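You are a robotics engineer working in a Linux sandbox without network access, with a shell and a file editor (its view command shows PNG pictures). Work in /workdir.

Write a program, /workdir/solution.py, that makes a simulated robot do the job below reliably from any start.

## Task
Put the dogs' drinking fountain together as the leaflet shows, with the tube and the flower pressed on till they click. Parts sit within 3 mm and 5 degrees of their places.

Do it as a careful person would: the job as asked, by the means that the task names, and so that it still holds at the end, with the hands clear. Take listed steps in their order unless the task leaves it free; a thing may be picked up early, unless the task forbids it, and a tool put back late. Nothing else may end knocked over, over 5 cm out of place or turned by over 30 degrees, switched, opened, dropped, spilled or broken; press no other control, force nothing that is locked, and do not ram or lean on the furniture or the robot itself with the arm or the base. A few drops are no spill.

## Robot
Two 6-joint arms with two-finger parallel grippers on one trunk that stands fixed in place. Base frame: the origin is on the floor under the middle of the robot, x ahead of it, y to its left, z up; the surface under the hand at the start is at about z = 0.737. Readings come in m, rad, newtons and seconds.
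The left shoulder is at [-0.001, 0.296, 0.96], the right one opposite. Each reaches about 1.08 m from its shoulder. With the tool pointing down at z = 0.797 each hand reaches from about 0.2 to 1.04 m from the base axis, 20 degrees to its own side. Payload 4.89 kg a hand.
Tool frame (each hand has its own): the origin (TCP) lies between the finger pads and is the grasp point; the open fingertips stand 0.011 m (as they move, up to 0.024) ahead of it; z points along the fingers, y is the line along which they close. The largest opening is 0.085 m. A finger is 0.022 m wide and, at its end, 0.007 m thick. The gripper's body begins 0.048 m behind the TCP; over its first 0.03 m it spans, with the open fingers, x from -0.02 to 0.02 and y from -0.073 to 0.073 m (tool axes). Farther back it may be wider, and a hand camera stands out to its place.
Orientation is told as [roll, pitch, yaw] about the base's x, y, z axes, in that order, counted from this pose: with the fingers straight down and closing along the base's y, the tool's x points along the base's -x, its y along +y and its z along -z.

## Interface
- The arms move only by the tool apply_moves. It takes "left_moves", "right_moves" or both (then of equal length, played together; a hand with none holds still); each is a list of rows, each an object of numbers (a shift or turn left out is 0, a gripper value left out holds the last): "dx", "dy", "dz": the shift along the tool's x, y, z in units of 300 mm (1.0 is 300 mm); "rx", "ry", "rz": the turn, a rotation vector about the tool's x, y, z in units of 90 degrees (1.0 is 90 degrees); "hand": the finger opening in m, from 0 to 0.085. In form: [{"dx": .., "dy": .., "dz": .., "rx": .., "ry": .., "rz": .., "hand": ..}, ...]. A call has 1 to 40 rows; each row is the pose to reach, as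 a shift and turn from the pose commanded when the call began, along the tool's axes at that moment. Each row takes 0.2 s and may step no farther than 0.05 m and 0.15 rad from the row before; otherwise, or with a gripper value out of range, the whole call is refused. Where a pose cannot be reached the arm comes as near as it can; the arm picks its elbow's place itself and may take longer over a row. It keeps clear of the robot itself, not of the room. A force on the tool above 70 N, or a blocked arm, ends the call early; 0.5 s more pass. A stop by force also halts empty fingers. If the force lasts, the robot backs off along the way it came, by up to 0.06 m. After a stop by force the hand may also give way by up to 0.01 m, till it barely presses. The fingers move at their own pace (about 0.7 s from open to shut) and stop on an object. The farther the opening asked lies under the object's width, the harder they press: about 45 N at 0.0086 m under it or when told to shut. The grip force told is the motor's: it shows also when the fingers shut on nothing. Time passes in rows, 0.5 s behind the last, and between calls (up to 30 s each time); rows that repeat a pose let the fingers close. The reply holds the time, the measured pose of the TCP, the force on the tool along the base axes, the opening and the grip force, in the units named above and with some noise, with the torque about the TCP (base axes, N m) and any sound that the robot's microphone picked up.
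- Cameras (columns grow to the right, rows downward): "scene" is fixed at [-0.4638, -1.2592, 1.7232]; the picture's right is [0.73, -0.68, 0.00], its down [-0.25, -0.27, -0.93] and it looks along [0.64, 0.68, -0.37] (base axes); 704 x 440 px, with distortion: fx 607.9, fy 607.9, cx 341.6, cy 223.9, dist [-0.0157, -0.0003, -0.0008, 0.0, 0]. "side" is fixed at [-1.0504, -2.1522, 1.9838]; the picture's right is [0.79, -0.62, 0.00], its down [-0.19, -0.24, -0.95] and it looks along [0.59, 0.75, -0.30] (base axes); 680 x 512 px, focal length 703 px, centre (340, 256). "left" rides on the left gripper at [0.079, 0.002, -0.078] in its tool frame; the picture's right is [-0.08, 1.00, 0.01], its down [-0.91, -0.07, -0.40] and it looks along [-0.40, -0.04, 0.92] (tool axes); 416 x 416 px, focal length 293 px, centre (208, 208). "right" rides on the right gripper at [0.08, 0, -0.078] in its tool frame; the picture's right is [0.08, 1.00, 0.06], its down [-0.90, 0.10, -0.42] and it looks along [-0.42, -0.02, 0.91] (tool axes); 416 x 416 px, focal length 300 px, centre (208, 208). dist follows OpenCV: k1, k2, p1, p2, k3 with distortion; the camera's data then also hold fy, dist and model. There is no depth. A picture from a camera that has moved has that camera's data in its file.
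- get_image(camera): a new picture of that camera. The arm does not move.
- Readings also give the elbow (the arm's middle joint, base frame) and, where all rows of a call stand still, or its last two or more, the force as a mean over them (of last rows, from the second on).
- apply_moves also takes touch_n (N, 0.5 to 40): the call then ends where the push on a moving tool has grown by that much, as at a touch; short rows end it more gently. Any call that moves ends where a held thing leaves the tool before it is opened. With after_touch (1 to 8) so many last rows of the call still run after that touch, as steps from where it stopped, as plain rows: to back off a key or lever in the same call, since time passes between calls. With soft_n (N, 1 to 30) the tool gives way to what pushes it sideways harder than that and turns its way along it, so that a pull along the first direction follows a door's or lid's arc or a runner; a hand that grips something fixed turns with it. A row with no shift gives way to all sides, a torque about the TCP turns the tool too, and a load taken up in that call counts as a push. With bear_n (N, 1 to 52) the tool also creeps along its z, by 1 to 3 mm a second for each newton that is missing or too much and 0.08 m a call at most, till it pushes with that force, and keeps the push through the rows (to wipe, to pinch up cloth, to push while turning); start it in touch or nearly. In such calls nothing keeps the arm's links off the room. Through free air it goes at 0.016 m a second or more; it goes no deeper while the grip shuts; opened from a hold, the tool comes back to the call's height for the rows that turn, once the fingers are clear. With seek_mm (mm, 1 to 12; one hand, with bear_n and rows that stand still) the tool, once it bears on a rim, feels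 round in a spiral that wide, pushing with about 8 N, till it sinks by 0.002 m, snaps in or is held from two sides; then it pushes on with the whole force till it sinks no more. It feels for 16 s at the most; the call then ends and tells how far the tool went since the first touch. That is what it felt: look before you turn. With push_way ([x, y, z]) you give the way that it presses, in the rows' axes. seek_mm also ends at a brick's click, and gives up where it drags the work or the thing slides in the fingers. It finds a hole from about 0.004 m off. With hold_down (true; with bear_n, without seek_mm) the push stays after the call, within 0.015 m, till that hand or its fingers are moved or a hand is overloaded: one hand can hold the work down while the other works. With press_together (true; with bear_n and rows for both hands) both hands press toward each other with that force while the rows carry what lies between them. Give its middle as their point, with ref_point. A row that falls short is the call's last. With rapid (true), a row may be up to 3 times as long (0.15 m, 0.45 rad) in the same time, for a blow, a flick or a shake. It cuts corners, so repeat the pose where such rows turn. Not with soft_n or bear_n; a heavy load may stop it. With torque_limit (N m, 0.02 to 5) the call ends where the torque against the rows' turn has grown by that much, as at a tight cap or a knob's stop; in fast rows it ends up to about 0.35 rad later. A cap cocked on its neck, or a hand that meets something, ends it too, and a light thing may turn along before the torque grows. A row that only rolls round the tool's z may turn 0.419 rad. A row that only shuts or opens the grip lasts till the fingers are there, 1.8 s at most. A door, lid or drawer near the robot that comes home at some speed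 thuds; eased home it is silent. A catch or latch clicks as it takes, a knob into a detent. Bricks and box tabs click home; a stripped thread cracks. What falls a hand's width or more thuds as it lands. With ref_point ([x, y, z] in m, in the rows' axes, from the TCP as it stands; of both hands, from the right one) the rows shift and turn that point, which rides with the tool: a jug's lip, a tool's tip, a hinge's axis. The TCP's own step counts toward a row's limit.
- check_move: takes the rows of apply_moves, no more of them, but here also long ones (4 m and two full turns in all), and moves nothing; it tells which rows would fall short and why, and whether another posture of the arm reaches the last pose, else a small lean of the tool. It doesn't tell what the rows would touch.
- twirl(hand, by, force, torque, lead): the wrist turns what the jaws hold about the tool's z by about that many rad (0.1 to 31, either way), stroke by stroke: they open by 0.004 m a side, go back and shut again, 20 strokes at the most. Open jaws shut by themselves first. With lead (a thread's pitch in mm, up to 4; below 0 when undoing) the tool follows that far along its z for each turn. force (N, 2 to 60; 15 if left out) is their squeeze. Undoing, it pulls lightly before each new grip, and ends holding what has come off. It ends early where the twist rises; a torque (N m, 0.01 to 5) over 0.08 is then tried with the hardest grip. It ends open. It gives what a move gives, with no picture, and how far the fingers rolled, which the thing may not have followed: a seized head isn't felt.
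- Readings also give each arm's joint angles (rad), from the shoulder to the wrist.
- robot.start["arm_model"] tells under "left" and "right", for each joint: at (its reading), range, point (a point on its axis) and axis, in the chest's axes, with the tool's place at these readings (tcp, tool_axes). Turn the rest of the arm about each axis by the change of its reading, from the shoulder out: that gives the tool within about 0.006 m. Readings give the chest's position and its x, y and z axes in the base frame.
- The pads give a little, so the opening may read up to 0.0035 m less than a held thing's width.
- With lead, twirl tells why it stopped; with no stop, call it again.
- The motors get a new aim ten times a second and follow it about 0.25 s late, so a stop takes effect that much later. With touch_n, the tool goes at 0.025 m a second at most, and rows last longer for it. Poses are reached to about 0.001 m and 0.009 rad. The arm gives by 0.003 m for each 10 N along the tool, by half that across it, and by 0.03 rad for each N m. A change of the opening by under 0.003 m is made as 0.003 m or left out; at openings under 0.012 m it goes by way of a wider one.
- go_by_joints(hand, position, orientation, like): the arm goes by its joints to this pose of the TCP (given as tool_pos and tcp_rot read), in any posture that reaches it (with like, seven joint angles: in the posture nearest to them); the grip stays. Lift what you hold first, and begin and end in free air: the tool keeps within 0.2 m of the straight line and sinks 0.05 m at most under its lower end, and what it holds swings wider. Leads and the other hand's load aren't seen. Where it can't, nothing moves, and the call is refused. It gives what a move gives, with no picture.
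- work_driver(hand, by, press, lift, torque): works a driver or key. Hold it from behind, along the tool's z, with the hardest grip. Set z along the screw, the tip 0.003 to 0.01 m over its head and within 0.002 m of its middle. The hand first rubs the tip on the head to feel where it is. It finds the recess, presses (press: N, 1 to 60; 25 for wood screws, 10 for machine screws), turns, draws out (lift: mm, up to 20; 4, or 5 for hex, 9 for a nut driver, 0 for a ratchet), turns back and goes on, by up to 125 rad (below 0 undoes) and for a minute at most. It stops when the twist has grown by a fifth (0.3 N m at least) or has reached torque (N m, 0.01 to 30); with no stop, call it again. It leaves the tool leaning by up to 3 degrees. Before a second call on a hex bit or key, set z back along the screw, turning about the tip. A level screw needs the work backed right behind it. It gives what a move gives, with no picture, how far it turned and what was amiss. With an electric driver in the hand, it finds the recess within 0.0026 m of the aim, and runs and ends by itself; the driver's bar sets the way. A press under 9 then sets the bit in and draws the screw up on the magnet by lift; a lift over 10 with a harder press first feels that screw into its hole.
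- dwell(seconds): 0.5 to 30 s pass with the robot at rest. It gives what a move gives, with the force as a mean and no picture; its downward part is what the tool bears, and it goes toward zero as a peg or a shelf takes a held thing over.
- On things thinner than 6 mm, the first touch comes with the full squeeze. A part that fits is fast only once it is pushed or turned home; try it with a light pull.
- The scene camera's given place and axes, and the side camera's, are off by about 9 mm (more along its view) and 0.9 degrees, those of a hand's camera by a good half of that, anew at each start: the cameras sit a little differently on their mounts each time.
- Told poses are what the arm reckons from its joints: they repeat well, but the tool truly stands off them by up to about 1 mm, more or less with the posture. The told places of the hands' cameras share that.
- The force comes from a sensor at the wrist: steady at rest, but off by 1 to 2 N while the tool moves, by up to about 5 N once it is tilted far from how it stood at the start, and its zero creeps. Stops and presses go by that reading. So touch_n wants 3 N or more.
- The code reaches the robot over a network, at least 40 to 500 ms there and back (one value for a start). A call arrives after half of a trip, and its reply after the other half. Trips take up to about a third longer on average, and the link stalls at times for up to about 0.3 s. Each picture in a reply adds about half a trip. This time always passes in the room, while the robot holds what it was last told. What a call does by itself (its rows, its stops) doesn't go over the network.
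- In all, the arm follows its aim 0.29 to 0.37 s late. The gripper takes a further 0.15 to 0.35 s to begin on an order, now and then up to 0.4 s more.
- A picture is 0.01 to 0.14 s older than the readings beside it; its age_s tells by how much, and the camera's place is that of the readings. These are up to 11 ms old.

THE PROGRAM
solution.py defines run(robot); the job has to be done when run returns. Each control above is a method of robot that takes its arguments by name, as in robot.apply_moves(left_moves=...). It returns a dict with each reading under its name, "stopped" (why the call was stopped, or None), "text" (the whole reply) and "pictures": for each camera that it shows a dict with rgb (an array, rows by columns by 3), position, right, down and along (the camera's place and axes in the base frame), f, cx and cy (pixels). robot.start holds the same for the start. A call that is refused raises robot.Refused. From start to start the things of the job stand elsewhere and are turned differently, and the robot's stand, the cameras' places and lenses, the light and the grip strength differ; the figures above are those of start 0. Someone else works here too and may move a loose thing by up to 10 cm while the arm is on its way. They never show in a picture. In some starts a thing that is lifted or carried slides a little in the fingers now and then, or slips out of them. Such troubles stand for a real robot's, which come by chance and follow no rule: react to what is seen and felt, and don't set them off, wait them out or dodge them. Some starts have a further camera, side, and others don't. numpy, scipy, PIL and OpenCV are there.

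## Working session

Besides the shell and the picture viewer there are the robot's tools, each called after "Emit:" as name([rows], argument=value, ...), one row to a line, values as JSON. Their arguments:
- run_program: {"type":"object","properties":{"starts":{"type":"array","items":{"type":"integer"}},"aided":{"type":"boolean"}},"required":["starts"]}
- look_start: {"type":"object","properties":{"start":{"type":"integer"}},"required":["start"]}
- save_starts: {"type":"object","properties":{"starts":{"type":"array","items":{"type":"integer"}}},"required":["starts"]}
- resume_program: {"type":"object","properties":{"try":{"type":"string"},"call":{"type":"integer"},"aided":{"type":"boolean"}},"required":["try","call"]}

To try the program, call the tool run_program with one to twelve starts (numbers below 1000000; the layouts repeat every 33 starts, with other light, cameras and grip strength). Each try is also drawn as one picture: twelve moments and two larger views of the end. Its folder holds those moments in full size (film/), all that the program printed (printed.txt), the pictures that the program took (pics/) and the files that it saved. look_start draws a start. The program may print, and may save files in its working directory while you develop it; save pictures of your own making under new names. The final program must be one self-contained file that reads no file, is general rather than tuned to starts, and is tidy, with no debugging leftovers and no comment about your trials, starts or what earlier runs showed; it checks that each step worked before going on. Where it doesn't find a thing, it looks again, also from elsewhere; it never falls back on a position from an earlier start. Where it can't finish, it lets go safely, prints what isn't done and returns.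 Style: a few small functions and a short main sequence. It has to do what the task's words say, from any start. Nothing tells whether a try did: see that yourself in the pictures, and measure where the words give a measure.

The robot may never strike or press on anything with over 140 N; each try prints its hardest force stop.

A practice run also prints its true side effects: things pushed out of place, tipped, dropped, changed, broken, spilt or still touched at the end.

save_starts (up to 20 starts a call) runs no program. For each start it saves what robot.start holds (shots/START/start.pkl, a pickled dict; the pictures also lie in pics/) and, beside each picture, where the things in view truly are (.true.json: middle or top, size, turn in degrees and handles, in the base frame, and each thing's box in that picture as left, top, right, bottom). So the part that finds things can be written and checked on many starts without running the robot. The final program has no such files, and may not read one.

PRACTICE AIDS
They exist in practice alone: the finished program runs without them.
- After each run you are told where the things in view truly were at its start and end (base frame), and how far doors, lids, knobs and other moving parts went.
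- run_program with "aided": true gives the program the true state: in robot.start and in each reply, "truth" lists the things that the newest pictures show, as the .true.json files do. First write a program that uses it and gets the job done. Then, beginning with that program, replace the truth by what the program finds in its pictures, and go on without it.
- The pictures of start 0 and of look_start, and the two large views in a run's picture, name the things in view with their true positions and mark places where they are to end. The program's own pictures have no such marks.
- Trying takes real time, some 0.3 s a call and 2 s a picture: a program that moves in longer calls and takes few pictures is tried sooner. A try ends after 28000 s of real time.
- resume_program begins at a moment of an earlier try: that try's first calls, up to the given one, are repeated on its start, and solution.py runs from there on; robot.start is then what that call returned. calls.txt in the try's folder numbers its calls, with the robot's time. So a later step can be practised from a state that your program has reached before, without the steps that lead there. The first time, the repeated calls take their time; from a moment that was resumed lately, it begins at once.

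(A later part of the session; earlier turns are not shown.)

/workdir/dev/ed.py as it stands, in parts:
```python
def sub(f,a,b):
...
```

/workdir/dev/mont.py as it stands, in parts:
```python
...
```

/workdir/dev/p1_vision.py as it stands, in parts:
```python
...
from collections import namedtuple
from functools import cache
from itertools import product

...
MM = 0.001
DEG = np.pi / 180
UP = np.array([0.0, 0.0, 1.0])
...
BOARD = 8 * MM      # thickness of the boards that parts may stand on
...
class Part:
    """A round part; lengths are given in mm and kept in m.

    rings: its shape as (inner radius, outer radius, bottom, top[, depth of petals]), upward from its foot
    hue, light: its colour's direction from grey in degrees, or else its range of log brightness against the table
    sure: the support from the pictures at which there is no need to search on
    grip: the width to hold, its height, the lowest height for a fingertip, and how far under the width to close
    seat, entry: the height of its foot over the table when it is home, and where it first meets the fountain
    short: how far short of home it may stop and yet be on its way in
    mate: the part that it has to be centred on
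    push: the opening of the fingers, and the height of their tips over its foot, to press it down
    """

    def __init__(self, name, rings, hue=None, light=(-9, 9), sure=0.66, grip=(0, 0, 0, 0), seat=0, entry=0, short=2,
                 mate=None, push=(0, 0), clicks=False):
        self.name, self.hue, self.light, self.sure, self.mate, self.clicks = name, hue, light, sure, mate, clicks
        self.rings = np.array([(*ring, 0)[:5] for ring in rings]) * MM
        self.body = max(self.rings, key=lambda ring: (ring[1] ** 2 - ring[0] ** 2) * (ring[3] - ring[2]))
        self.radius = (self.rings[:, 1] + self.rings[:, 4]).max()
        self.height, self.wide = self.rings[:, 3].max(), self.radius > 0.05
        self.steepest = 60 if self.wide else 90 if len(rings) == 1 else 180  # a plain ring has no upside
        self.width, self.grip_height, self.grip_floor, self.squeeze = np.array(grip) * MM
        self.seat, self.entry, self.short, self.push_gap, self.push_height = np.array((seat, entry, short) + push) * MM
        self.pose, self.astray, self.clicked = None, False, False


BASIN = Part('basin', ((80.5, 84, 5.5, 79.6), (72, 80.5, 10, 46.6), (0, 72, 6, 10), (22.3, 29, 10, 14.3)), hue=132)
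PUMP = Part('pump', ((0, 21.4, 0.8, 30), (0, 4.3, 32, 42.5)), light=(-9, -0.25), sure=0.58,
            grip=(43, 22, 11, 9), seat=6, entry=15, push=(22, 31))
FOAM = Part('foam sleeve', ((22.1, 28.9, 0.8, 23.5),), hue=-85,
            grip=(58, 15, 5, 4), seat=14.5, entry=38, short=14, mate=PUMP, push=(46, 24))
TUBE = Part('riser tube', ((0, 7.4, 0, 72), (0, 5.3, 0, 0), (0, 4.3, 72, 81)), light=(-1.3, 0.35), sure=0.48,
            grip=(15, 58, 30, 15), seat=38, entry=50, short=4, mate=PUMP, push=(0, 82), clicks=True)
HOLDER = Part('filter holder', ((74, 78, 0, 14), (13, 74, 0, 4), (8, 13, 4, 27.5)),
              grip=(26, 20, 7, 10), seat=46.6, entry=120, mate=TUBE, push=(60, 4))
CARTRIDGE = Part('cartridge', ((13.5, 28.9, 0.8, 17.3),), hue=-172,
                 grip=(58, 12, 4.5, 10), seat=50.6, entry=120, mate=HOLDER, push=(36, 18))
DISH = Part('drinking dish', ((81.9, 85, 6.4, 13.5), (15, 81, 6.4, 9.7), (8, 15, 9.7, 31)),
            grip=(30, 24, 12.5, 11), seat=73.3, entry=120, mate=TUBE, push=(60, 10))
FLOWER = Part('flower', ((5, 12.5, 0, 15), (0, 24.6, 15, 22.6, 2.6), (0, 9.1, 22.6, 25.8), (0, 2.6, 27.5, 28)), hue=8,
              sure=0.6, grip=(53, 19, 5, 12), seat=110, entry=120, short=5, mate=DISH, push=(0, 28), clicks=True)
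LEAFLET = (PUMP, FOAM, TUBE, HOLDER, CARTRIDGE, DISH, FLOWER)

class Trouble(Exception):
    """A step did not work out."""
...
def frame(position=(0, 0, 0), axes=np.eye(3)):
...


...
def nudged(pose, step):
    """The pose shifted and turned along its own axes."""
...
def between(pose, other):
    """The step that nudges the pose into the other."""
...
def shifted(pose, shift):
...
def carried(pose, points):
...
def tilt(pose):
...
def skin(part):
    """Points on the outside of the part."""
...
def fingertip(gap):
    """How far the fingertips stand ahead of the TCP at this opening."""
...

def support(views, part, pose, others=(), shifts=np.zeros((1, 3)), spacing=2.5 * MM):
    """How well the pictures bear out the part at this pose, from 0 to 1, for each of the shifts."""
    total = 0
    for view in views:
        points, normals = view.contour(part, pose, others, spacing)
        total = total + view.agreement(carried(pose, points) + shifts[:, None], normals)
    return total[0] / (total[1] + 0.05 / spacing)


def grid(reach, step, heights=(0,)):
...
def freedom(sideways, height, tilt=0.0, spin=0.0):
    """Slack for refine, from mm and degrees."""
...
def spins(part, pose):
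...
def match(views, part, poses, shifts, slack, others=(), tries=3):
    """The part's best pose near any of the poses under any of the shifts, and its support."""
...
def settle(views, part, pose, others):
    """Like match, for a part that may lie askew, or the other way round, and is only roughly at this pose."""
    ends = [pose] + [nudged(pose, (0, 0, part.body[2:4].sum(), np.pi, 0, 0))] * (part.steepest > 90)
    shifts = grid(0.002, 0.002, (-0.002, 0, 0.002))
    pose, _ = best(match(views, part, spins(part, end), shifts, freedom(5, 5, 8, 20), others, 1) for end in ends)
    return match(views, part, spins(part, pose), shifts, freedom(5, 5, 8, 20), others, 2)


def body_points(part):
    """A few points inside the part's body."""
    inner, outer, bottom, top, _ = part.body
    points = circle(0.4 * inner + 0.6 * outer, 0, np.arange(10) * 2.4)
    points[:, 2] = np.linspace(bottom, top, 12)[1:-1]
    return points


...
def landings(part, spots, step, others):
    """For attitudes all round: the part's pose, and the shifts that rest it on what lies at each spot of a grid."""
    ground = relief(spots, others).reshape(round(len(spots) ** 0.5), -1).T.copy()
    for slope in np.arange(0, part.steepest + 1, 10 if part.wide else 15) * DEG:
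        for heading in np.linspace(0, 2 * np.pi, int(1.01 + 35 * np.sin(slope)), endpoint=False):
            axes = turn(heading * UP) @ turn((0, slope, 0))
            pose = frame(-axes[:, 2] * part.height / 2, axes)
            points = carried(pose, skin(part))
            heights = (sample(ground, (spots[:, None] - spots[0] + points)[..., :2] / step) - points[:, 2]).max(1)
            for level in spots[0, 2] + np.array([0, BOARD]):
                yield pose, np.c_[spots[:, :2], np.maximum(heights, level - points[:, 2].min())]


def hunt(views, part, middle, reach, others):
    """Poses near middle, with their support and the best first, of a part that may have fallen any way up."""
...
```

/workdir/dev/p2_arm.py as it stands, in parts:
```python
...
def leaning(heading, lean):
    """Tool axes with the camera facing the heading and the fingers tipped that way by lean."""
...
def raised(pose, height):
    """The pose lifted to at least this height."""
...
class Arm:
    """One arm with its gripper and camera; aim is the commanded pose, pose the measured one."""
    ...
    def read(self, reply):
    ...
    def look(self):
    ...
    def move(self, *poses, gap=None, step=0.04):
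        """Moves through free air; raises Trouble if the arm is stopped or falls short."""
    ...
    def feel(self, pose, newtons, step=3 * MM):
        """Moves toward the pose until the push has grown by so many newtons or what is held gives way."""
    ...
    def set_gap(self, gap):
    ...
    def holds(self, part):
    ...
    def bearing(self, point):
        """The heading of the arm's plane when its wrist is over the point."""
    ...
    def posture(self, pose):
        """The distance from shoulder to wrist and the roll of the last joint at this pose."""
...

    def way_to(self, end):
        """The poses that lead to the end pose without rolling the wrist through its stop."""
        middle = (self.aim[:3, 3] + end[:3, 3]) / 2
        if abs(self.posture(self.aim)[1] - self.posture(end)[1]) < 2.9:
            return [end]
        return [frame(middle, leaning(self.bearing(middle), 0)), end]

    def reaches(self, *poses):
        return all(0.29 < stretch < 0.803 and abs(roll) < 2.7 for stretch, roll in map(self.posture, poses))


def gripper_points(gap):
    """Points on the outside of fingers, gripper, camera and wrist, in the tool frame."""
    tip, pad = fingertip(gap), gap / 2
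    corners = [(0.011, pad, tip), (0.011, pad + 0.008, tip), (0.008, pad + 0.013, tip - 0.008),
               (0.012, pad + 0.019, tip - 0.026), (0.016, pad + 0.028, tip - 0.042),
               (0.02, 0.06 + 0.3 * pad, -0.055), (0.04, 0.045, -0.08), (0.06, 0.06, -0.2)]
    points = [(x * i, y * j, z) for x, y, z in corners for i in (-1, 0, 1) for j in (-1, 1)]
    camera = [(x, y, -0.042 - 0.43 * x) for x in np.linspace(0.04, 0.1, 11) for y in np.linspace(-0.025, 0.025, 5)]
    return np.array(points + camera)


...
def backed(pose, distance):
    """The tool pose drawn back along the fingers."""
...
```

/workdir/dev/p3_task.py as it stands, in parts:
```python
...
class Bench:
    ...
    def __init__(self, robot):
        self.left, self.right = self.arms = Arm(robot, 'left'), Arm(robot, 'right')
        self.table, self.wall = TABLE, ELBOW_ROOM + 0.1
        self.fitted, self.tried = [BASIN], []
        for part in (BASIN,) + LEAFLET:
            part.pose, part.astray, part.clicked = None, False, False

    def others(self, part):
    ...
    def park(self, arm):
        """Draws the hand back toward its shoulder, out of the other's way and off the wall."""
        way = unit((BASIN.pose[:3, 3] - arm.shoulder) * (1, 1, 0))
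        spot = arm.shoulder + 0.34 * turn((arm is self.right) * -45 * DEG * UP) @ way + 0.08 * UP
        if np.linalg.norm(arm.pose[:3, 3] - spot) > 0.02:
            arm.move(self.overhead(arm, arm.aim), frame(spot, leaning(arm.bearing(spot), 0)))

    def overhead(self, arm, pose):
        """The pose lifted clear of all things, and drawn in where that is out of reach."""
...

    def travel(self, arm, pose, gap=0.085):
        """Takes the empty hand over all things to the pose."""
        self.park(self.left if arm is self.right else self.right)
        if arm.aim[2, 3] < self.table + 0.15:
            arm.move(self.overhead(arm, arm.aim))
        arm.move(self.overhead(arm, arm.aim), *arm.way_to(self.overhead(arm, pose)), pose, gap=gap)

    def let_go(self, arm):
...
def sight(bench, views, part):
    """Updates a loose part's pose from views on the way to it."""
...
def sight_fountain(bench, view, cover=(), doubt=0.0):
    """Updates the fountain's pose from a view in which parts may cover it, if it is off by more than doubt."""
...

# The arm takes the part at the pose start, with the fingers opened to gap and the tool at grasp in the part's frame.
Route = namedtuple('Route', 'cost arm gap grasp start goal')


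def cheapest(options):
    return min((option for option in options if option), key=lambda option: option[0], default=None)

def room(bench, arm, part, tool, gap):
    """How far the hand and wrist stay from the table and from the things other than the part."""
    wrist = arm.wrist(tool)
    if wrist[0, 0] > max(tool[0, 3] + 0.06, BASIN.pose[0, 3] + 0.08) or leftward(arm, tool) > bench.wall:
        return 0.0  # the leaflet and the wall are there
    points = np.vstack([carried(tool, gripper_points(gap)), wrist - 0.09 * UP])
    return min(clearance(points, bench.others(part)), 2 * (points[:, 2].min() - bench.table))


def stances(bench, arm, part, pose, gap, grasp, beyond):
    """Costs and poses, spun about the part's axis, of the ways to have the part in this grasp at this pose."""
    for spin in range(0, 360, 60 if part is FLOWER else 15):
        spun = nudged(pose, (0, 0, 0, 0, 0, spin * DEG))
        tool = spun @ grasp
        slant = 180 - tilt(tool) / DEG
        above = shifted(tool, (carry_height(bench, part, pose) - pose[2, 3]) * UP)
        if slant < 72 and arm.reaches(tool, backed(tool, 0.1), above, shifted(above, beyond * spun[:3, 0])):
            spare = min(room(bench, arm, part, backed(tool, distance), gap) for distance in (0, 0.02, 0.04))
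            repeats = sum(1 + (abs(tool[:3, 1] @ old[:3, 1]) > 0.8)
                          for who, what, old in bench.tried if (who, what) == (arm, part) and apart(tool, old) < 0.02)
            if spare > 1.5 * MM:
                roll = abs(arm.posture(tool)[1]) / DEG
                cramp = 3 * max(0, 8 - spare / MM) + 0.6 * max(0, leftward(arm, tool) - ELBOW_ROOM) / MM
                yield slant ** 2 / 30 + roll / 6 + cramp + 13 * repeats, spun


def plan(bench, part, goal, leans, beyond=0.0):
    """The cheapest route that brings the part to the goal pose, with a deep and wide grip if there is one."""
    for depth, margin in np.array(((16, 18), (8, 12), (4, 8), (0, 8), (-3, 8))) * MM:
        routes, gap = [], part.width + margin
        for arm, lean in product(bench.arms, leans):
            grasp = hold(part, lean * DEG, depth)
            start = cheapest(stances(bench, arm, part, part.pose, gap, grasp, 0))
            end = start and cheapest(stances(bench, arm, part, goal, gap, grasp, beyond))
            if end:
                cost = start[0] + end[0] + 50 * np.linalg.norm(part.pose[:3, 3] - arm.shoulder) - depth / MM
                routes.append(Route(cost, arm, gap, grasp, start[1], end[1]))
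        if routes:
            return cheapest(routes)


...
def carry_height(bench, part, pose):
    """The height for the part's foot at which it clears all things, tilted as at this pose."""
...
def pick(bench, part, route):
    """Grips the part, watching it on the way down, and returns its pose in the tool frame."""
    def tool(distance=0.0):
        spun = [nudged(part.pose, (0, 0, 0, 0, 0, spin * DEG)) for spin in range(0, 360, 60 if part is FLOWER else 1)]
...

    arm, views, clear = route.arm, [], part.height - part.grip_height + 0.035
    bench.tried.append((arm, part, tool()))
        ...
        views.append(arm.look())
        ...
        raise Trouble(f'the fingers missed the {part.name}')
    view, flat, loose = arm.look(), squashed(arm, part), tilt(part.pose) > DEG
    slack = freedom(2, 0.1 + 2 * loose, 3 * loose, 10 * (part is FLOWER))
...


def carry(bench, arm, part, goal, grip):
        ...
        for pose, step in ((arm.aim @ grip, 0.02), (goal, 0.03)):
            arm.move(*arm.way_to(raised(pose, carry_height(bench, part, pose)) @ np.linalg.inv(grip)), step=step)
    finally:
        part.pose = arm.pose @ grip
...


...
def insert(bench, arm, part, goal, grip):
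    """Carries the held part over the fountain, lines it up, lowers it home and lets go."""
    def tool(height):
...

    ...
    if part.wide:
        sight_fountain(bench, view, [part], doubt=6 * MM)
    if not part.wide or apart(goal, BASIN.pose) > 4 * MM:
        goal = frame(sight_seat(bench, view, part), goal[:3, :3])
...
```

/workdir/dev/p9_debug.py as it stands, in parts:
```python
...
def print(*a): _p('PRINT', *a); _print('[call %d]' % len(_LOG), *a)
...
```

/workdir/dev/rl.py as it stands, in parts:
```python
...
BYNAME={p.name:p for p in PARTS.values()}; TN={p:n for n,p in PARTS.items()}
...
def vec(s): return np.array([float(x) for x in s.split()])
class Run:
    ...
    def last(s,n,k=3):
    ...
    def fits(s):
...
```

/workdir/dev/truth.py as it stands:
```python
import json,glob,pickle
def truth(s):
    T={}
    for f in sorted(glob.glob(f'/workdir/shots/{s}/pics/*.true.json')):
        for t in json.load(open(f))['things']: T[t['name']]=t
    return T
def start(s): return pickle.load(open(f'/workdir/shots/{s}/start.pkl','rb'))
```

```bash
cd /workdir/dev && cp p1_vision.py bak1_020.txt && cp p2_arm.py bak2_020.txt && cp p3_task.py bak3_020.txt && cp clean.py old020.py && cat t4.py a7.py && python3 - <<'E'
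from ed import *
# flip test
sub(V,'''    push: the opening of the fingers, and the height of their tips over its foot, to press it down
''','''    push: the opening of the fingers, and the height of their tips over its foot, to press it down
    steepest: the greatest tilt, in degrees, at which it can come to lie; a plain ring has no upside
''')
sub(V,'''mate=None, push=(0, 0), clicks=False):''','''mate=None, push=(0, 0), clicks=False, steepest=160):''')
sub(V,'''        self.height, self.wide = self.rings[:, 3].max(), self.radius > 0.05
        self.steepest = 60 if self.wide else 90 if len(rings) == 1 else 180  # a plain ring has no upside
''','''        self.height, self.wide, self.steepest = self.rings[:, 3].max(), self.radius > 0.05, steepest * DEG
''')
sub(V,'''self.pose, self.astray, self.clicked = None, False, False''','''self.pose, self.astray, self.clicked, self.misses = None, False, False, 0''')
sub(V,'''mate=PUMP, push=(46, 24))''','''mate=PUMP, push=(46, 24), steepest=90)''')
sub(V,'''mate=TUBE, push=(60, 4))''','''mate=TUBE, push=(60, 4), steepest=60)''')
sub(V,'''mate=HOLDER, push=(36, 18))''','''mate=HOLDER, push=(36, 18), steepest=90)''')
sub(V,'''mate=TUBE, push=(60, 10))''','''mate=TUBE, push=(60, 10), steepest=60)''')
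sub(V,'''(0, 2.6, 27.5, 28)), hue=8,
              sure=0.6, grip=(53, 19, 5, 12), seat=110, entry=120, short=5, mate=DISH, push=(0, 28), clicks=True)''','''(0, 2.6, 27.5, 28)),
              hue=8, sure=0.6, grip=(53, 19, 5, 12), seat=110, entry=120, short=5, mate=DISH, push=(0, 28),
              clicks=True, steepest=180)''')
sub(V,'''shifts=np.zeros((1, 3)), spacing=2.5 * MM):
    """How well the pictures bear out the part at this pose, from 0 to 1, for each of the shifts."""''','''shifts=np.zeros((1, 3)), spacing=2.5 * MM, enough=0.05):
    """How well the pictures bear out the part at this pose, from 0 to 1, for each of the shifts.

    It is the less, the less the edges in sight exceed the length enough.
    """''')
sub(V,'''0.05 / spacing)''','''enough / spacing)''')
s=open(V).read(); a=s.index("    ends = [pose] + [nudged"); b=s.index("\n\ndef body_points")
sub(V,s[a:b],'''    for tries in (1, 2):
        pose, _ = match(views, part, spins(part, pose), grid(0.002, 0.002, (-0.002, 0, 0.002)), freedom(5, 5, 8, 20),
                        others, tries)
        pose = max(pose, nudged(pose, (0, 0, part.body[2:4].sum(), np.pi, 0, 0)),
                   key=lambda end: (tilt(end) <= part.steepest, support(views, part, end, others, enough=2)[0]))
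    return pose, support(views, part, pose, others)[0]
''')
sub(V,'''np.arange(0, part.steepest + 1, 10 if part.wide else 15) * DEG:''','''np.arange(0, part.steepest + DEG, (10 if part.wide else 15) * DEG):''')
# wrist
s=open(A).read(); a=s.index("    def way_to"); b=s.index("\n    def reaches")
sub(A,s[a:b],'''    def unwind(self, end):
        """Rolls the hand on the spot if the straight way to the end pose would take the wrist to its stop."""
        way = between(self.aim, end)
        rolls = [self.posture(nudged(self.aim, share * way))[1] for share in np.linspace(0, 1, 30)]
        if np.abs(rolls).max() > 2.9:
            for _ in range(2):
                self.move(nudged(self.aim, (0, 0, 0, 0, 0, (rolls[-1] - rolls[0]) / 2)))
''')
s=open(A).read(); a=s.index("    corners = [(0.011"); b=s.index("    camera = [(x, y")
sub(A,s[a:b],'''    corners = [(0.011, pad, tip), (0.011, pad + 0.008, tip), (0.008, pad + 0.013, tip - 0.008),
               (0.012, pad + 0.019, tip - 0.026), (0.016, pad + 0.028, tip - 0.042),
               (0.02, 0.06 + 0.3 * pad, -0.055), (0.05, 0.03, -0.075), (0.06, 0.06, -0.2)]
    sections = np.vstack([np.linspace(*pair, 6) for pair in zip(corners, corners[1:])])
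    points = [(x * i, y * j, z) for x, y, z in sections for i in (-1, 0, 1) for j in (-1, 0, 1) if j or z < -0.05]
''')
sub(T,'''        for part in (BASIN,) + LEAFLET:
            part.pose, part.astray, part.clicked = None, False, False
''','''        for part in (BASIN,) + LEAFLET:
            part.pose, part.astray, part.clicked, part.misses = None, False, False, 0
''')
sub(T,'''            arm.move(self.overhead(arm, arm.aim), frame(spot, leaning(arm.bearing(spot), 0)))
''','''            self.cross(arm, frame(spot, leaning(arm.bearing(spot), 0)))
''')
sub(T,'''    def travel(self, arm, pose, gap=0.085):
        """Takes the empty hand over all things to the pose."""
        self.park(self.left if arm is self.right else self.right)
        if arm.aim[2, 3] < self.table + 0.15:
            arm.move(self.overhead(arm, arm.aim))
        arm.move(self.overhead(arm, arm.aim), *arm.way_to(self.overhead(arm, pose)), pose, gap=gap)
''','''    def cross(self, arm, pose, gap=0.085):
        """Takes the empty hand over all things to the pose."""
        if arm.aim[2, 3] < self.table + 0.15:
            arm.move(self.overhead(arm, arm.aim))
        arm.unwind(pose)
        arm.move(self.overhead(arm, arm.aim), self.overhead(arm, pose), pose, gap=gap)

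    def travel(self, arm, pose, gap=0.085):
        self.park(self.left if arm is self.right else self.right)
        self.cross(arm, pose, gap)
''')
sub(T,'''            arm.move(*arm.way_to(raised(pose, carry_height(bench, part, pose)) @ np.linalg.inv(grip)), step=step)
''','''            tool = raised(pose, carry_height(bench, part, pose)) @ np.linalg.inv(grip)
            arm.unwind(tool)
            arm.move(tool, step=step)
''')
# room
sub(T,'''def room(bench, arm, part, tool, gap):
    """How far the hand and wrist stay from the table and from the things other than the part."""''','''def room(bench, arm, part, tool, gap, floor=0.0):
    """How far the hand and wrist stay from the things other than the part, and from a floor over the table."""''')
sub(T,'''2 * (points[:, 2].min() - bench.table))''','''2 * (points[:, 2].min() - bench.table - floor))''')
sub(T,'''    for spin in range(0, 360, 60 if part is FLOWER else 15):
        spun =''','''    floor = BOARD * (carried(pose, skin(part))[:, 2].min() > bench.table + BOARD / 2)
    for spin in range(0, 360, 60 if part is FLOWER else 15):
        spun =''')
sub(T,'''backed(tool, distance), gap) for''','''backed(tool, distance), gap, floor) for''')
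sub(T,'''    for depth, margin in np.array(((16, 18), (8, 12), (4, 8), (0, 8), (-3, 8))) * MM:
''','''    for depth, margin in np.roll(GRIPS, -part.misses, axis=0) * MM:
''')
sub(T,'''# The arm takes the part at the pose start, with the fingers opened to gap and the tool at grasp in the part's frame.
Route = namedtuple('Route', 'cost arm gap grasp start goal')
''','''# The arm takes the part at the pose start, with the fingers opened to gap and the tool at grasp in the part's frame.
Route = namedtuple('Route', 'cost arm gap grasp start goal')
# How far the fingertips go past the place to hold, and how much wider than it they open, in mm; the best first.
GRIPS = ((16, 18), (8, 12), (4, 8), (0, 8), (-4, 8), (-8, 8))
''')
s=open(T).read(); a=s.index("    arm, views, clear = route.arm"); b=s.index("    view, flat, loose")
sub(T,s[a:b],'''    def depth(tool):
        return fingertip(part.width) - carried(np.linalg.inv(tool) @ part.pose, part.grip_height * UP)[2]

    arm, views = route.arm, []
    bench.tried.append((arm, part, tool()))
    bench.travel(arm, tool(0.1), route.gap)
    for distance in (part.height - part.grip_height + 0.035, 0.012, min(0, depth(tool()) - 3 * MM)):
        views.append(arm.look())
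        sight(bench, views[-1:], part)
        sight(bench, views, part)
        arm.feel(tool(distance), 5, 4 * MM)
    if arm.stopped:
        arm.move(backed(arm.aim, MM))
    if depth(arm.pose) > -5 * MM:
        arm.set_gap(part.width - part.squeeze)
    if not arm.holds(part):
        part.misses += 1
        raise Trouble(f'the fingers missed the {part.name}')
    part.misses = 0
''')
sub(T,'''        sight_fountain(bench, view, [part], doubt=6 * MM)
''','''        with suppress(Trouble):  # the part may hide the basin altogether
            sight_fountain(bench, view, [part], doubt=6 * MM)
''')
sub(V,'''from functools import cache
''','''from contextlib import suppress
from functools import cache
''')
E
sh build.sh; python3 - <<'E'
import sys; sys.path.insert(0,'/workdir/dev')
from rl import *
r=Run('020_start34')
class R: start=r.start
for s in('left','right'):
    a=Arm(R,s); print(a.posture(a.aim)[1],a.posture(nudged(a.aim,(0,0,0,0,0,.3)))[1])
print(len(gripper_points(.05)))
E
```

```text
from clean import *
from truth import *
import types,sys,time
PARTS={'fountain basin':BASIN,'fountain pump':PUMP,'foam sleeve':FOAM,'riser tube':TUBE,'filter holder':HOLDER,'carbon cartridge':CARTRIDGE,'drinking dish':DISH,'flower spout':FLOWER}
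def tpose(t): return frame(t['centre'][:2]+t['foot_top_z'][:1],turn([0,0,t['yaw']*DEG]))
def setup(s):
    b=Bench(types.SimpleNamespace(start=start(s))); T=truth(s)
    for n,p in PARTS.items(): p.pose=tpose(T[n])
    b.table=BASIN.pose[2,3]; return b
def legs(b,p):
    line=''
    for _ in range(4):
        try: r,home=choose_route(b,p)
        except Trouble: return line+' NONE'
        line+=' %s%d'%(r.arm.side[0],round(np.arctan2(r.grasp[0,2],-r.grasp[2,2])/DEG))+('' if r.gap>p.width+.017 else 'g%d'%round((r.gap-p.width)*1000))+('' if home else '>%d'%round(tilt(r.goal)/DEG))
        p.pose=r.goal
        if home: return line
    return line+' LOOP'
if __name__=='__main__':
  for s in map(int,sys.argv[1:]):
    b=setup(s); line=''
    for p in LEAFLET:
        line+=' | '+p.name[-4:]+legs(b,p); b.fitted.append(p)
    print(s,line)
from t4 import *
g=np.random.default_rng(0)
for s in (20,0,19):
  for p,tl in ((FLOWER,180),(FLOWER,50),(TUBE,90),(PUMP,90),(PUMP,150),(CARTRIDGE,90)):
    out=[]
    for k in range(4):
        b=setup(s); b.fitted+=LEAFLET[:LEAFLET.index(p)]
        for q in b.fitted: q.pose=shifted(frame(BASIN.pose[:3,3]),q.seat*UP)
        at=p.pose[:3,3]+.15*(BASIN.pose[:3,3]-p.pose[:3,3])*(p is not TUBE)+(p is TUBE)*np.array([0,-.04,0])
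        ax=turn(g.uniform(0,6.28)*UP)@turn((0,tl*DEG,0))@turn(30*DEG*UP); P=frame(at-ax[:,2]*p.height/2,ax); p.pose=shifted(P,(at[2]-carried(P,skin(p))[:,2].min())*UP)
        out.append(legs(b,p))
    print(s,p.name,tl,' |'.join(out),flush=True)
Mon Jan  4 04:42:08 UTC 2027
-0.3128020305509384 -0.012802030550938412
-0.3299072066491012 -0.029907206649100675
346
```

```bash
cd /workdir/dev && sed 's/from clean import/from old020 import/' t4.py > t4o.py && (time python3 t4.py $(seq 0 32) > new.txt) 2>&1 | grep real & cd /workdir/dev; (time python3 t4o.py $(seq 0 32) > old.txt) 2>&1 | grep real; wait; diff old.txt new.txt; grep -c . new.txt
```

```text
real	3m20.146s
real	5m0.335s
1c1
< 0  | pump r0 | eeve r15 | tube r0 | lder r25 | idge r0 | dish r0 | ower r0
---
> 0  | pump r0 | eeve l5>0 r0 | tube r0 | lder r25 | idge r0 | dish r0 | ower r0
11,12c11,12
< 10  | pump l0 | eeve l5 | tube r5 | lder r10 | idge r0 | dish l10 | ower r5
< 11  | pump l0 | eeve l5 | tube r5>0 l0 | lder l0 | idge l0 | dish l15 | ower l0
---
> 10  | pump l0 | eeve l0 | tube r5 | lder r10 | idge r0 | dish l10 | ower r5
> 11  | pump l0 | eeve l0 | tube r5>0 l0 | lder l0 | idge l0 | dish l15 | ower l0
16c16
< 15  | pump l0 | eeve l5 | tube r0 | lder r0 | idge r0 | dish l0 | ower r0
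---
> 15  | pump l0 | eeve l0 | tube r0 | lder r0 | idge r0 | dish l0 | ower r0
33
```

```bash
cd /workdir/dev && cat > a9.py <<'E'
from rl import *
import time,os
for d in sorted(glob.glob('/workdir/runs/020_*'))[int(sys.argv[1])::2]:
    r=Run(os.path.basename(d)); seen=set()
    for l in r.txt:
        m=re.match(r'\s+@(\d+) hunt relocate ([a-z ]+?) (\d\.\d\d) \[(.*?)\] tilt (\S+) .* ttilt (\S+)',l)
        if m and (m[2],m[6]) not in seen:
            seen.add((m[2],m[6])); p=BYNAME[m[2]]; vs=r.last(int(m[1]))
            B=[f for f in r.fits() if f[0]<=int(m[1]) and f[1]=='sight_fountain'][-1][4]; BASIN.pose=B
            oth=[BASIN]+list(LEAFLET[:LEAFLET.index(p)])
            for q in oth: q.pose=shifted(B,q.seat*UP)
            t=time.time(); pose,s=hunt(vs,p,np.r_[vec(m[4])[:2]/1000,B[2,3]] if p not in vs[1].truth else np.r_[vs[1].truth[p]['centre'][:2],B[2,3]],.03,oth)[0]
            print(d[-11:],m[1],p.name,'old',m[3],m[5],'new %.2f %.0f'%(s,tilt(pose)/DEG),'true',m[6],'%.0fs'%(time.time()-t),flush=True)
E
OMP_NUM_THREADS=1 python3 a9.py 0 > o0.txt & cd /workdir/dev; sleep 1; OMP_NUM_THREADS=1 python3 a9.py 1 > o1.txt; wait; cat o0.txt o1.txt
```

```text
020_start14 194 flower old 0.81 0.4 new 0.81 0 true 0 12s
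020_start22 88 foam sleeve old 0.80 45.8 new 0.79 46 true 134 4s
020_start22 286 drinking dish old 0.83 0.2 new 0.83 0 true 0 15s
020_start30 123 filter holder old 0.81 0.1 new 0.81 0 true 0 12s
020_start34 66 pump old 0.79 179.8 new 0.71 0 true 0 6s
020_start41 74 pump old 0.74 179.1 new 0.67 1 true 0 5s
020_start21 106 riser tube old 0.60 0.2 new 0.44 0 true 0 9s
020_start21 178 cartridge old 0.71 90.4 new 0.71 90 true 90 6s
020_start21 231 drinking dish old 0.80 0.2 new 0.80 0 true 0 15s
020_start31 64 pump old 0.72 161.7 new 0.71 19 true 19 6s
020_start31 97 pump old 0.82 143.1 new 0.82 143 true 143 6s
020_start31 130 pump old 0.63 91.5 new 0.61 89 true 90 6s
020_start38 86 foam sleeve old 0.89 1.1 new 0.89 1 true 0 6s
020_start38 135 riser tube old 0.43 59.8 new 0.62 87 true 87 8s
020_start49 89 foam sleeve old 0.84 4.4 new 0.84 5 true 4 6s
020_start49 138 riser tube old 0.55 89.4 new 0.50 90 true 90 9s
020_start49 230 filter holder old 0.83 0.2 new 0.83 0 true 0 13s
020_start49 324 drinking dish old 0.82 8.0 new 0.82 8 true 8 15s
020_start49 370 flower old 0.81 44.7 new 0.81 45 true 45 12s
```

Emit:
run_program(starts=[21,34,41,31,38,22,35,36,37,39,40,42], aided=true)

```text
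start 21: the program ran to its end; ended at 557 s after 270 calls; force stops 0; side effects: none; picture: runs/021_start21/film.png
truly, at the start (base frame, m): fountain basin middle [0.72, -0.209, 0.782], turned -91.0 degrees; fountain pump middle [0.763, 0.003, 0.772], turned 169.0 degrees; foam sleeve middle [0.814, 0.107, 0.762], turned -12.0 degrees; filter holder middle [0.909, 0.018, 0.764], turned 80.0 degrees; carbon cartridge middle [0.67, -0.54, 0.759], turned 47.0 degrees; drinking dish middle [0.773, -0.429, 0.766], turned -7.0 degrees; riser tube middle [0.847, -0.55, 0.791], turned -61.0 degrees; flower spout middle [0.486, -0.452, 0.756], turned -177.0 degrees; spout parts board middle [0.751, -0.468, 0.751], turned -88.0 degrees; pump parts board middle [0.869, 0.023, 0.748], turned -111.0 degrees
truly, at the end (base frame, m): fountain basin middle [0.72, -0.21, 0.782], turned -90.0 degrees; fountain pump middle [0.721, -0.21, 0.77], turned 154.0 degrees; foam sleeve middle [0.72, -0.21, 0.769], turned -25.0 degrees; filter holder middle [0.721, -0.209, 0.803], turned 68.0 degrees; carbon cartridge middle [0.721, -0.209, 0.802], turned 80.0 degrees; drinking dish middle [0.721, -0.21, 0.831], turned 4.0 degrees; riser tube middle [0.721, -0.21, 0.821], turned -41.0 degrees; flower spout middle [0.721, -0.21, 0.866], turned -150.0 degrees
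[call 90] Trouble: forced drop
[call 165] Trouble: forced drop
[call 270] The fountain is complete.

start 34: the program ran to its end; ended at 628 s after 299 calls; force stops 0; side effects: none; picture: runs/021_start34/film.png
truly, at the start (base frame, m): fountain basin middle [0.831, -0.219, 0.785], turned -78.0 degrees; fountain pump middle [0.718, 0.064, 0.775], turned 82.0 degrees; foam sleeve middle [0.772, 0.213, 0.765], turned -172.0 degrees; filter holder middle [0.785, -0.458, 0.767], turned -12.0 degrees; carbon cartridge middle [0.662, -0.506, 0.762], turned 36.0 degrees; drinking dish middle [0.858, 0.115, 0.769], turned -29.0 degrees; riser tube middle [0.806, -0.584, 0.794], turned -124.0 degrees; flower spout middle [0.548, -0.397, 0.759], turned -23.0 degrees; spout parts board middle [0.769, -0.461, 0.754], turned -106.0 degrees; pump parts board middle [0.836, 0.117, 0.751], turned -108.0 degrees
truly, at the end (base frame, m): fountain basin middle [0.831, -0.219, 0.785], turned -78.0 degrees; fountain pump middle [0.831, -0.22, 0.773], turned 53.0 degrees; foam sleeve middle [0.831, -0.22, 0.772], turned 173.0 degrees; filter holder middle [0.831, -0.22, 0.806], turned -5.0 degrees; carbon cartridge middle [0.831, -0.22, 0.805], turned 47.0 degrees; drinking dish middle [0.831, -0.22, 0.834], turned -67.0 degrees; riser tube middle [0.831, -0.22, 0.824], turned -108.0 degrees; flower spout middle [0.831, -0.22, 0.869], turned 33.0 degrees
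[call 72] Trouble: forced drop
[call 148] Trouble: forced drop
[call 189] Trouble: the cartridge is not where it was
[call 260] Trouble: forced drop
[call 299] The fountain is complete.

start 41: the program ran to its end; ended at 616 s after 301 calls; force stops 0; side effects: none; picture: runs/021_start41/film.png
truly, at the start (base frame, m): fountain basin middle [0.917, -0.131, 0.777], turned -21.0 degrees; fountain pump middle [0.842, 0.078, 0.767], turned 151.0 degrees; foam sleeve middle [0.887, 0.225, 0.757], turned -19.0 degrees; filter holder middle [0.878, -0.393, 0.759], turned -109.0 degrees; carbon cartridge middle [0.722, -0.456, 0.754], turned 7.0 degrees; drinking dish middle [0.985, 0.113, 0.761], turned -54.0 degrees; riser tube middle [0.862, -0.496, 0.786], turned -148.0 degrees; flower spout middle [0.642, -0.328, 0.751], turned 62.0 degrees; spout parts board middle [0.828, -0.41, 0.746], turned -119.0 degrees
truly, at the end (base frame, m): fountain basin middle [0.917, -0.131, 0.777], turned -21.0 degrees; fountain pump middle [0.918, -0.131, 0.765], turned 136.0 degrees; foam sleeve middle [0.917, -0.131, 0.764], turned -44.0 degrees; filter holder middle [0.917, -0.13, 0.798], turned -79.0 degrees; carbon cartridge middle [0.917, -0.13, 0.797], turned 39.0 degrees; drinking dish middle [0.918, -0.13, 0.826], turned 172.0 degrees; riser tube middle [0.918, -0.131, 0.817], turned -118.0 degrees; flower spout middle [0.918, -0.131, 0.862], turned 90.0 degrees
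[call 72] Trouble: forced drop
[call 186] Trouble: forced drop
[call 236] Trouble: forced drop
[call 301] The fountain is complete.

start 31: the program ran to its end; ended at 665 s after 285 calls; force stops 0; side effects: none; picture: runs/021_start31/film.png
truly, at the start (base frame, m): fountain basin middle [0.822, -0.019, 0.784], turned -105.0 degrees; fountain pump middle [0.826, 0.18, 0.774], turned 71.0 degrees; foam sleeve middle [0.837, 0.323, 0.764], turned 115.0 degrees; filter holder middle [0.9, -0.235, 0.766], turned 157.0 degrees; carbon cartridge middle [0.672, -0.312, 0.754], turned 90.0 degrees; drinking dish middle [0.939, 0.24, 0.768], turned 39.0 degrees; riser tube middle [0.963, -0.315, 0.793], turned -156.0 degrees; flower spout middle [0.672, -0.229, 0.758], turned -10.0 degrees; spout parts board middle [0.884, -0.251, 0.753], turned -75.0 degrees
truly, at the end (base frame, m): fountain basin middle [0.822, -0.018, 0.784], turned -105.0 degrees; fountain pump middle [0.822, -0.018, 0.772], turned 51.0 degrees; foam sleeve middle [0.822, -0.018, 0.771], turned 99.0 degrees; filter holder middle [0.822, -0.018, 0.805], turned -162.0 degrees; carbon cartridge middle [0.822, -0.017, 0.804], turned 135.0 degrees; drinking dish middle [0.822, -0.018, 0.833], turned 28.0 degrees; riser tube middle [0.822, -0.018, 0.824], turned -141.0 degrees; flower spout middle [0.822, -0.018, 0.869], turned -30.0 degrees
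truly, parts that move: pink gift box right inner wall turns from 90 (shut) to 0 (open) degrees: 0 at the start, 0 to 0 on the way, 0 at the end; pink gift box right front ear turns from 90 (shut) to 0 (open) degrees: -0 at the start, -0 to -0 on the way, -0 at the end; pink gift box right outer wall turns from 90 (shut) to 0 (open) degrees: -0 at the start, -0 to -0 on the way, -0 at the end; pink gift box front wall turns from 90 (shut) to 0 (open) degrees: 0 at the start, 0 to 0 on the way, 0 at the end
[call 45] Trouble: forced drop
[call 147] Trouble: forced drop
[call 217] Trouble: forced drop
[call 285] The fountain is complete.

start 38: the program ran to its end; ended at 980 s after 447 calls; force stops 0; side effects: none; picture: runs/021_start38/film.png
truly, at the start (base frame, m): fountain basin middle [0.794, -0.212, 0.772], turned 149.0 degrees; fountain pump middle [0.829, 0.062, 0.762], turned 18.0 degrees; foam sleeve middle [0.866, 0.122, 0.752], turned 34.0 degrees; filter holder middle [0.875, -0.468, 0.754], turned -88.0 degrees; carbon cartridge middle [0.746, -0.533, 0.749], turned 141.0 degrees; drinking dish middle [0.95, 0.01, 0.756], turned -64.0 degrees; riser tube middle [0.898, -0.573, 0.781], turned 50.0 degrees; flower spout middle [0.679, -0.39, 0.746], turned 38.0 degrees; spout parts board middle [0.83, -0.486, 0.741], turned -103.0 degrees
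truly, at the end (base frame, m): fountain basin middle [0.794, -0.211, 0.772], turned 149.0 degrees; fountain pump middle [0.794, -0.211, 0.76], turned 4.0 degrees; foam sleeve middle [0.794, -0.211, 0.759], turned 38.0 degrees; filter holder middle [0.794, -0.211, 0.793], turned -67.0 degrees; carbon cartridge middle [0.793, -0.211, 0.792], turned 156.0 degrees; drinking dish middle [0.795, -0.212, 0.821], turned -80.0 degrees; riser tube middle [0.794, -0.211, 0.811], turned -32.0 degrees; flower spout middle [0.794, -0.211, 0.856], turned 30.0 degrees
[call 69] Trouble: forced drop
[call 104] Trouble: the foam sleeve has slipped; putting the foam sleeve back
[call 107] Trouble: the foam sleeve has slipped
[call 176] Trouble: forced drop
[call 281] Trouble: the filter holder is not where it was
[call 328] Trouble: stopped in row 4 (right hand): the held thing left the tool; the commanded pose is now the measured one
[call 358] Trouble: forced drop
[call 447] The fountain is complete.

start 22: the program ran to its end; ended at 474 s after 236 calls; force stops 0; side effects: none; picture: runs/021_start22/film.png
truly, at the start (base frame, m): fountain basin middle [0.856, -0.048, 0.786], turned 15.0 degrees; fountain pump middle [0.727, 0.202, 0.776], turned -70.0 degrees; foam sleeve middle [0.742, 0.283, 0.766], turned -111.0 degrees; filter holder middle [0.845, 0.202, 0.768], turned -100.0 degrees; carbon cartridge middle [0.639, -0.377, 0.755], turned -25.0 degrees; drinking dish middle [0.85, -0.286, 0.77], turned -162.0 degrees; riser tube middle [0.935, -0.374, 0.795], turned 143.0 degrees; flower spout middle [0.645, -0.237, 0.76], turned -16.0 degrees; spout parts board middle [0.84, -0.297, 0.755], turned -86.0 degrees; pump parts board middle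 [0.82, 0.218, 0.752], turned -87.0 degrees
truly, at the end (base frame, m): fountain basin middle [0.857, -0.049, 0.786], turned 15.0 degrees; fountain pump middle [0.856, -0.049, 0.774], turned -86.0 degrees; foam sleeve middle [0.857, -0.048, 0.773], turned 30.0 degrees; filter holder middle [0.856, -0.049, 0.807], turned -123.0 degrees; carbon cartridge middle [0.857, -0.048, 0.806], turned 6.0 degrees; drinking dish middle [0.856, -0.049, 0.835], turned -144.0 degrees; riser tube middle [0.856, -0.049, 0.825], turned 157.0 degrees; flower spout middle [0.856, -0.049, 0.87], turned -30.0 degrees
[call 72] Trouble: forced drop
[call 236] The fountain is complete.

start 35: the program ran to its end; ended at 6816 s after 2018 calls; force stops 0; side effects: none; picture: runs/021_start35/film.png
truly, at the start (base frame, m): fountain basin middle [0.802, -0.149, 0.775], turned -97.0 degrees; fountain pump middle [0.696, 0.091, 0.765], turned 72.0 degrees; foam sleeve middle [0.7, 0.203, 0.755], turned -67.0 degrees; filter holder middle [0.809, -0.366, 0.757], turned -89.0 degrees; carbon cartridge middle [0.518, -0.485, 0.744], turned -170.0 degrees; drinking dish middle [0.814, 0.151, 0.759], turned -119.0 degrees; riser tube middle [0.865, -0.476, 0.784], turned -138.0 degrees; flower spout middle [0.642, -0.339, 0.749], turned -103.0 degrees; pump parts board middle [0.785, 0.141, 0.741], turned -92.0 degrees; spout parts board middle [0.798, -0.398, 0.744], turned -97.0 degrees
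truly, at the end (base frame, m): fountain basin middle [0.802, -0.149, 0.775], turned -97.0 degrees; foam sleeve middle [0.802, -0.15, 0.762], turned -98.0 degrees; filter holder middle [0.811, -0.369, 0.757], turned -89.0 degrees; carbon cartridge middle [0.518, -0.485, 0.744], turned -170.0 degrees; drinking dish middle [0.814, 0.151, 0.759], turned -119.0 degrees; riser tube middle [0.777, -0.176, 0.749], turned -126.0 degrees; flower spout middle [0.642, -0.339, 0.749], turned -103.0 degrees; spout parts board middle [0.8, -0.401, 0.744], turned -97.0 degrees; topknot middle [0.703, -0.527, 0.552], turned -89.0 degrees; teething toy middle [0.728, -0.38, 0.547], turned -84.0 degrees; model collar middle [0.701, -0.61, 0.544], turned -89.0 degrees; mane ring middle [0.705, -0.687, 0.549], turned -89.0 degrees; head parts board middle [0.796, -0.604, 0.539], turned -89.0 degrees; gift goods board middle [0.83, -0.367, 0.536], turned -89.0 degrees; poodle neck middle [0.822, -0.691, 0.559], turned -89.0 degrees
truly, parts that move: pink gift box front wall turns from 90 (shut) to 0 (open) degrees: 0 at the start, 0 to 0 on the way, 0 at the end; pink gift box left front ear turns from 90 (shut) to 0 (open) degrees: -0 at the start, -0 to -0 on the way, -0 at the end; pink gift box left outer wall turns from 90 (shut) to 0 (open) degrees: -0 at the start, -0 to -0 on the way, -0 at the end; pink gift box left inner wall turns from 90 (shut) to 0 (open) degrees: 0 at the start, 0 to 0 on the way, 0 at the end; pink ribbon drawer slides from 0 (shut) to 117 (open) mm: 0 at the start, 0 to 0 on the way, 0 at the end
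[call 95] Trouble: forced drop
[call 289] Trouble: the riser tube is not where it was
[call 513] Trouble: the riser tube cannot be reached
[call 744] Trouble: the riser tube is not where it was
[call 972] Trouble: the riser tube is not where it was
[call 1182] Trouble: the riser tube is not where it was
[call 1397] Trouble: the fingers missed the riser tube
[call 1608] Trouble: the riser tube is not where it was
[call 1795] Trouble: the riser tube cannot be reached
[call 2016] Trouble: the riser tube is not where it was
[call 2018] Stopped: a step failed again and again
[call 2018] Not fitted: riser tube, filter holder, cartridge, drinking dish, flower

start 36: the program ran to its end; ended at 899 s after 386 calls; force stops 0; side effects: none; picture: runs/021_start36/film.png
truly, at the start (base frame, m): fountain basin middle [0.739, 0.114, 0.786], turned 100.0 degrees; fountain pump middle [0.625, 0.313, 0.776], turned 95.0 degrees; foam sleeve middle [0.613, 0.477, 0.766], turned 63.0 degrees; filter holder middle [0.804, -0.093, 0.768], turned -161.0 degrees; carbon cartridge middle [0.76, -0.203, 0.763], turned 171.0 degrees; drinking dish middle [0.72, 0.403, 0.77], turned -38.0 degrees; riser tube middle [0.892, -0.158, 0.795], turned 1.0 degrees; flower spout middle [0.619, -0.231, 0.76], turned -176.0 degrees; pump parts board middle [0.693, 0.403, 0.752], turned -85.0 degrees; spout parts board middle [0.798, -0.122, 0.755], turned -68.0 degrees
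truly, at the end (base frame, m): fountain basin middle [0.739, 0.114, 0.786], turned 100.0 degrees; fountain pump middle [0.739, 0.114, 0.774], turned 80.0 degrees; foam sleeve middle [0.739, 0.114, 0.773], turned 49.0 degrees; filter holder middle [0.74, 0.115, 0.807], turned -128.0 degrees; carbon cartridge middle [0.74, 0.114, 0.806], turned -51.0 degrees; drinking dish middle [0.74, 0.114, 0.835], turned -67.0 degrees; riser tube middle [0.739, 0.114, 0.826], turned 16.0 degrees; flower spout middle [0.739, 0.114, 0.871], turned 31.0 degrees
[call 118] Trouble: forced drop
[call 172] Trouble: forced drop
[call 246] Trouble: forced drop
[call 298] Trouble: the right arm fell short; putting the flower back
[call 305] Trouble: the flower has to be taken anew
[call 386] The fountain is complete.

start 37: the program ran to its end; ended at 564 s after 267 calls; force stops 0; side effects: none; picture: runs/021_start37/film.png
truly, at the start (base frame, m): fountain basin middle [0.745, -0.241, 0.786], turned -94.0 degrees; fountain pump middle [0.732, -0.049, 0.776], turned 86.0 degrees; foam sleeve middle [0.72, 0.104, 0.766], turned 65.0 degrees; filter holder middle [0.84, 0.049, 0.768], turned 155.0 degrees; carbon cartridge middle [0.462, -0.504, 0.755], turned 15.0 degrees; drinking dish middle [0.751, -0.475, 0.77], turned 139.0 degrees; riser tube middle [0.812, -0.573, 0.795], turned 60.0 degrees; flower spout middle [0.514, -0.399, 0.76], turned 172.0 degrees; pump parts board middle [0.807, 0.04, 0.752], turned -92.0 degrees; spout parts board middle [0.729, -0.482, 0.755], turned -94.0 degrees
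truly, at the end (base frame, m): fountain basin middle [0.745, -0.241, 0.786], turned -93.0 degrees; fountain pump middle [0.745, -0.242, 0.774], turned 74.0 degrees; foam sleeve middle [0.745, -0.241, 0.773], turned 35.0 degrees; filter holder middle [0.745, -0.242, 0.807], turned 127.0 degrees; carbon cartridge middle [0.745, -0.242, 0.806], turned 33.0 degrees; drinking dish middle [0.745, -0.242, 0.835], turned 158.0 degrees; riser tube middle [0.745, -0.242, 0.825], turned 77.0 degrees; flower spout middle [0.745, -0.242, 0.87], turned -150.0 degrees
[call 70] Trouble: forced drop
[call 167] Trouble: forced drop
[call 228] Trouble: the flower is not where it was
[call 267] The fountain is complete.

start 39: the program ran to its end; ended at 498 s after 251 calls; force stops 0; side effects: none; picture: runs/021_start39/film.png
truly, at the start (base frame, m): fountain basin middle [0.832, 0.179, 0.774], turned 103.0 degrees; fountain pump middle [0.67, 0.389, 0.764], turned -118.0 degrees; foam sleeve middle [0.653, 0.462, 0.754], turned -130.0 degrees; filter holder middle [0.84, -0.077, 0.756], turned -136.0 degrees; carbon cartridge middle [0.762, -0.184, 0.751], turned -141.0 degrees; drinking dish middle [0.788, 0.401, 0.758], turned 113.0 degrees; riser tube middle [0.91, -0.193, 0.783], turned -89.0 degrees; flower spout middle [0.595, -0.197, 0.748], turned -14.0 degrees; pump parts board middle [0.758, 0.409, 0.74], turned -71.0 degrees; spout parts board middle [0.835, -0.111, 0.743], turned -95.0 degrees
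truly, at the end (base frame, m): fountain basin middle [0.833, 0.179, 0.774], turned 103.0 degrees; fountain pump middle [0.833, 0.179, 0.762], turned -118.0 degrees; foam sleeve middle [0.833, 0.179, 0.761], turned -158.0 degrees; filter holder middle [0.833, 0.178, 0.795], turned -120.0 degrees; carbon cartridge middle [0.833, 0.179, 0.794], turned -4.0 degrees; drinking dish middle [0.834, 0.178, 0.823], turned 90.0 degrees; riser tube middle [0.833, 0.179, 0.813], turned -58.0 degrees; flower spout middle [0.833, 0.179, 0.858], turned 30.0 degrees
[call 142] Trouble: forced drop
[call 186] Trouble: the drinking dish is not where it was
[call 251] The fountain is complete.

start 40: the program ran to its end; ended at 731 s after 336 calls; force stops 0; side effects: none; picture: runs/021_start40/film.png
truly, at the start (base frame, m): fountain basin middle [0.873, -0.036, 0.787], turned -100.0 degrees; fountain pump middle [0.798, 0.13, 0.777], turned -2.0 degrees; foam sleeve middle [0.799, 0.252, 0.767], turned 120.0 degrees; filter holder middle [0.922, 0.201, 0.769], turned 41.0 degrees; carbon cartridge middle [0.837, -0.365, 0.764], turned -89.0 degrees; drinking dish middle [0.951, -0.249, 0.771], turned -30.0 degrees; riser tube middle [0.972, -0.369, 0.796], turned 95.0 degrees; flower spout middle [0.613, -0.265, 0.761], turned -135.0 degrees
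truly, at the end (base frame, m): fountain basin middle [0.873, -0.036, 0.787], turned -100.0 degrees; fountain pump middle [0.874, -0.036, 0.775], turned -22.0 degrees; foam sleeve middle [0.873, -0.036, 0.774], turned 106.0 degrees; filter holder middle [0.873, -0.036, 0.808], turned 27.0 degrees; carbon cartridge middle [0.874, -0.036, 0.807], turned -73.0 degrees; drinking dish middle [0.874, -0.036, 0.836], turned -8.0 degrees; riser tube middle [0.874, -0.036, 0.826], turned 111.0 degrees; flower spout middle [0.874, -0.036, 0.871], turned -149.0 degrees
[call 49] Trouble: forced drop
[call 105] Trouble: forced drop
[call 139] Trouble: the foam sleeve has slipped; putting the foam sleeve back
[call 142] Trouble: the foam sleeve has slipped
[call 264] Trouble: forced drop
[call 336] The fountain is complete.

start 42: the program ran to its end; ended at 405 s after 209 calls; force stops 0; side effects: none; picture: runs/021_start42/film.png
truly, at the start (base frame, m): fountain basin middle [0.794, -0.029, 0.775], turned -115.0 degrees; fountain pump middle [0.77, 0.165, 0.765], turned -34.0 degrees; foam sleeve middle [0.835, 0.317, 0.755], turned -176.0 degrees; filter holder middle [0.833, -0.263, 0.757], turned 86.0 degrees; carbon cartridge middle [0.607, -0.222, 0.744], turned -4.0 degrees; drinking dish middle [0.913, 0.205, 0.759], turned 157.0 degrees; riser tube middle [0.825, -0.373, 0.784], turned -35.0 degrees; flower spout middle [0.711, -0.208, 0.757], turned 87.0 degrees; pump parts board middle [0.877, 0.226, 0.741], turned -109.0 degrees; spout parts board middle [0.803, -0.265, 0.744], turned -105.0 degrees
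truly, at the end (base frame, m): fountain basin middle [0.794, -0.029, 0.775], turned -115.0 degrees; fountain pump middle [0.794, -0.028, 0.763], turned -28.0 degrees; foam sleeve middle [0.794, -0.029, 0.762], turned 171.0 degrees; filter holder middle [0.794, -0.029, 0.796], turned 104.0 degrees; carbon cartridge middle [0.794, -0.029, 0.795], turned 12.0 degrees; drinking dish middle [0.794, -0.029, 0.824], turned 143.0 degrees; riser tube middle [0.794, -0.028, 0.814], turned -20.0 degrees; flower spout middle [0.794, -0.028, 0.859], turned 90.0 degrees
[call 110] Trouble: the filter holder is not where it was
[call 209] The fountain is complete.
```

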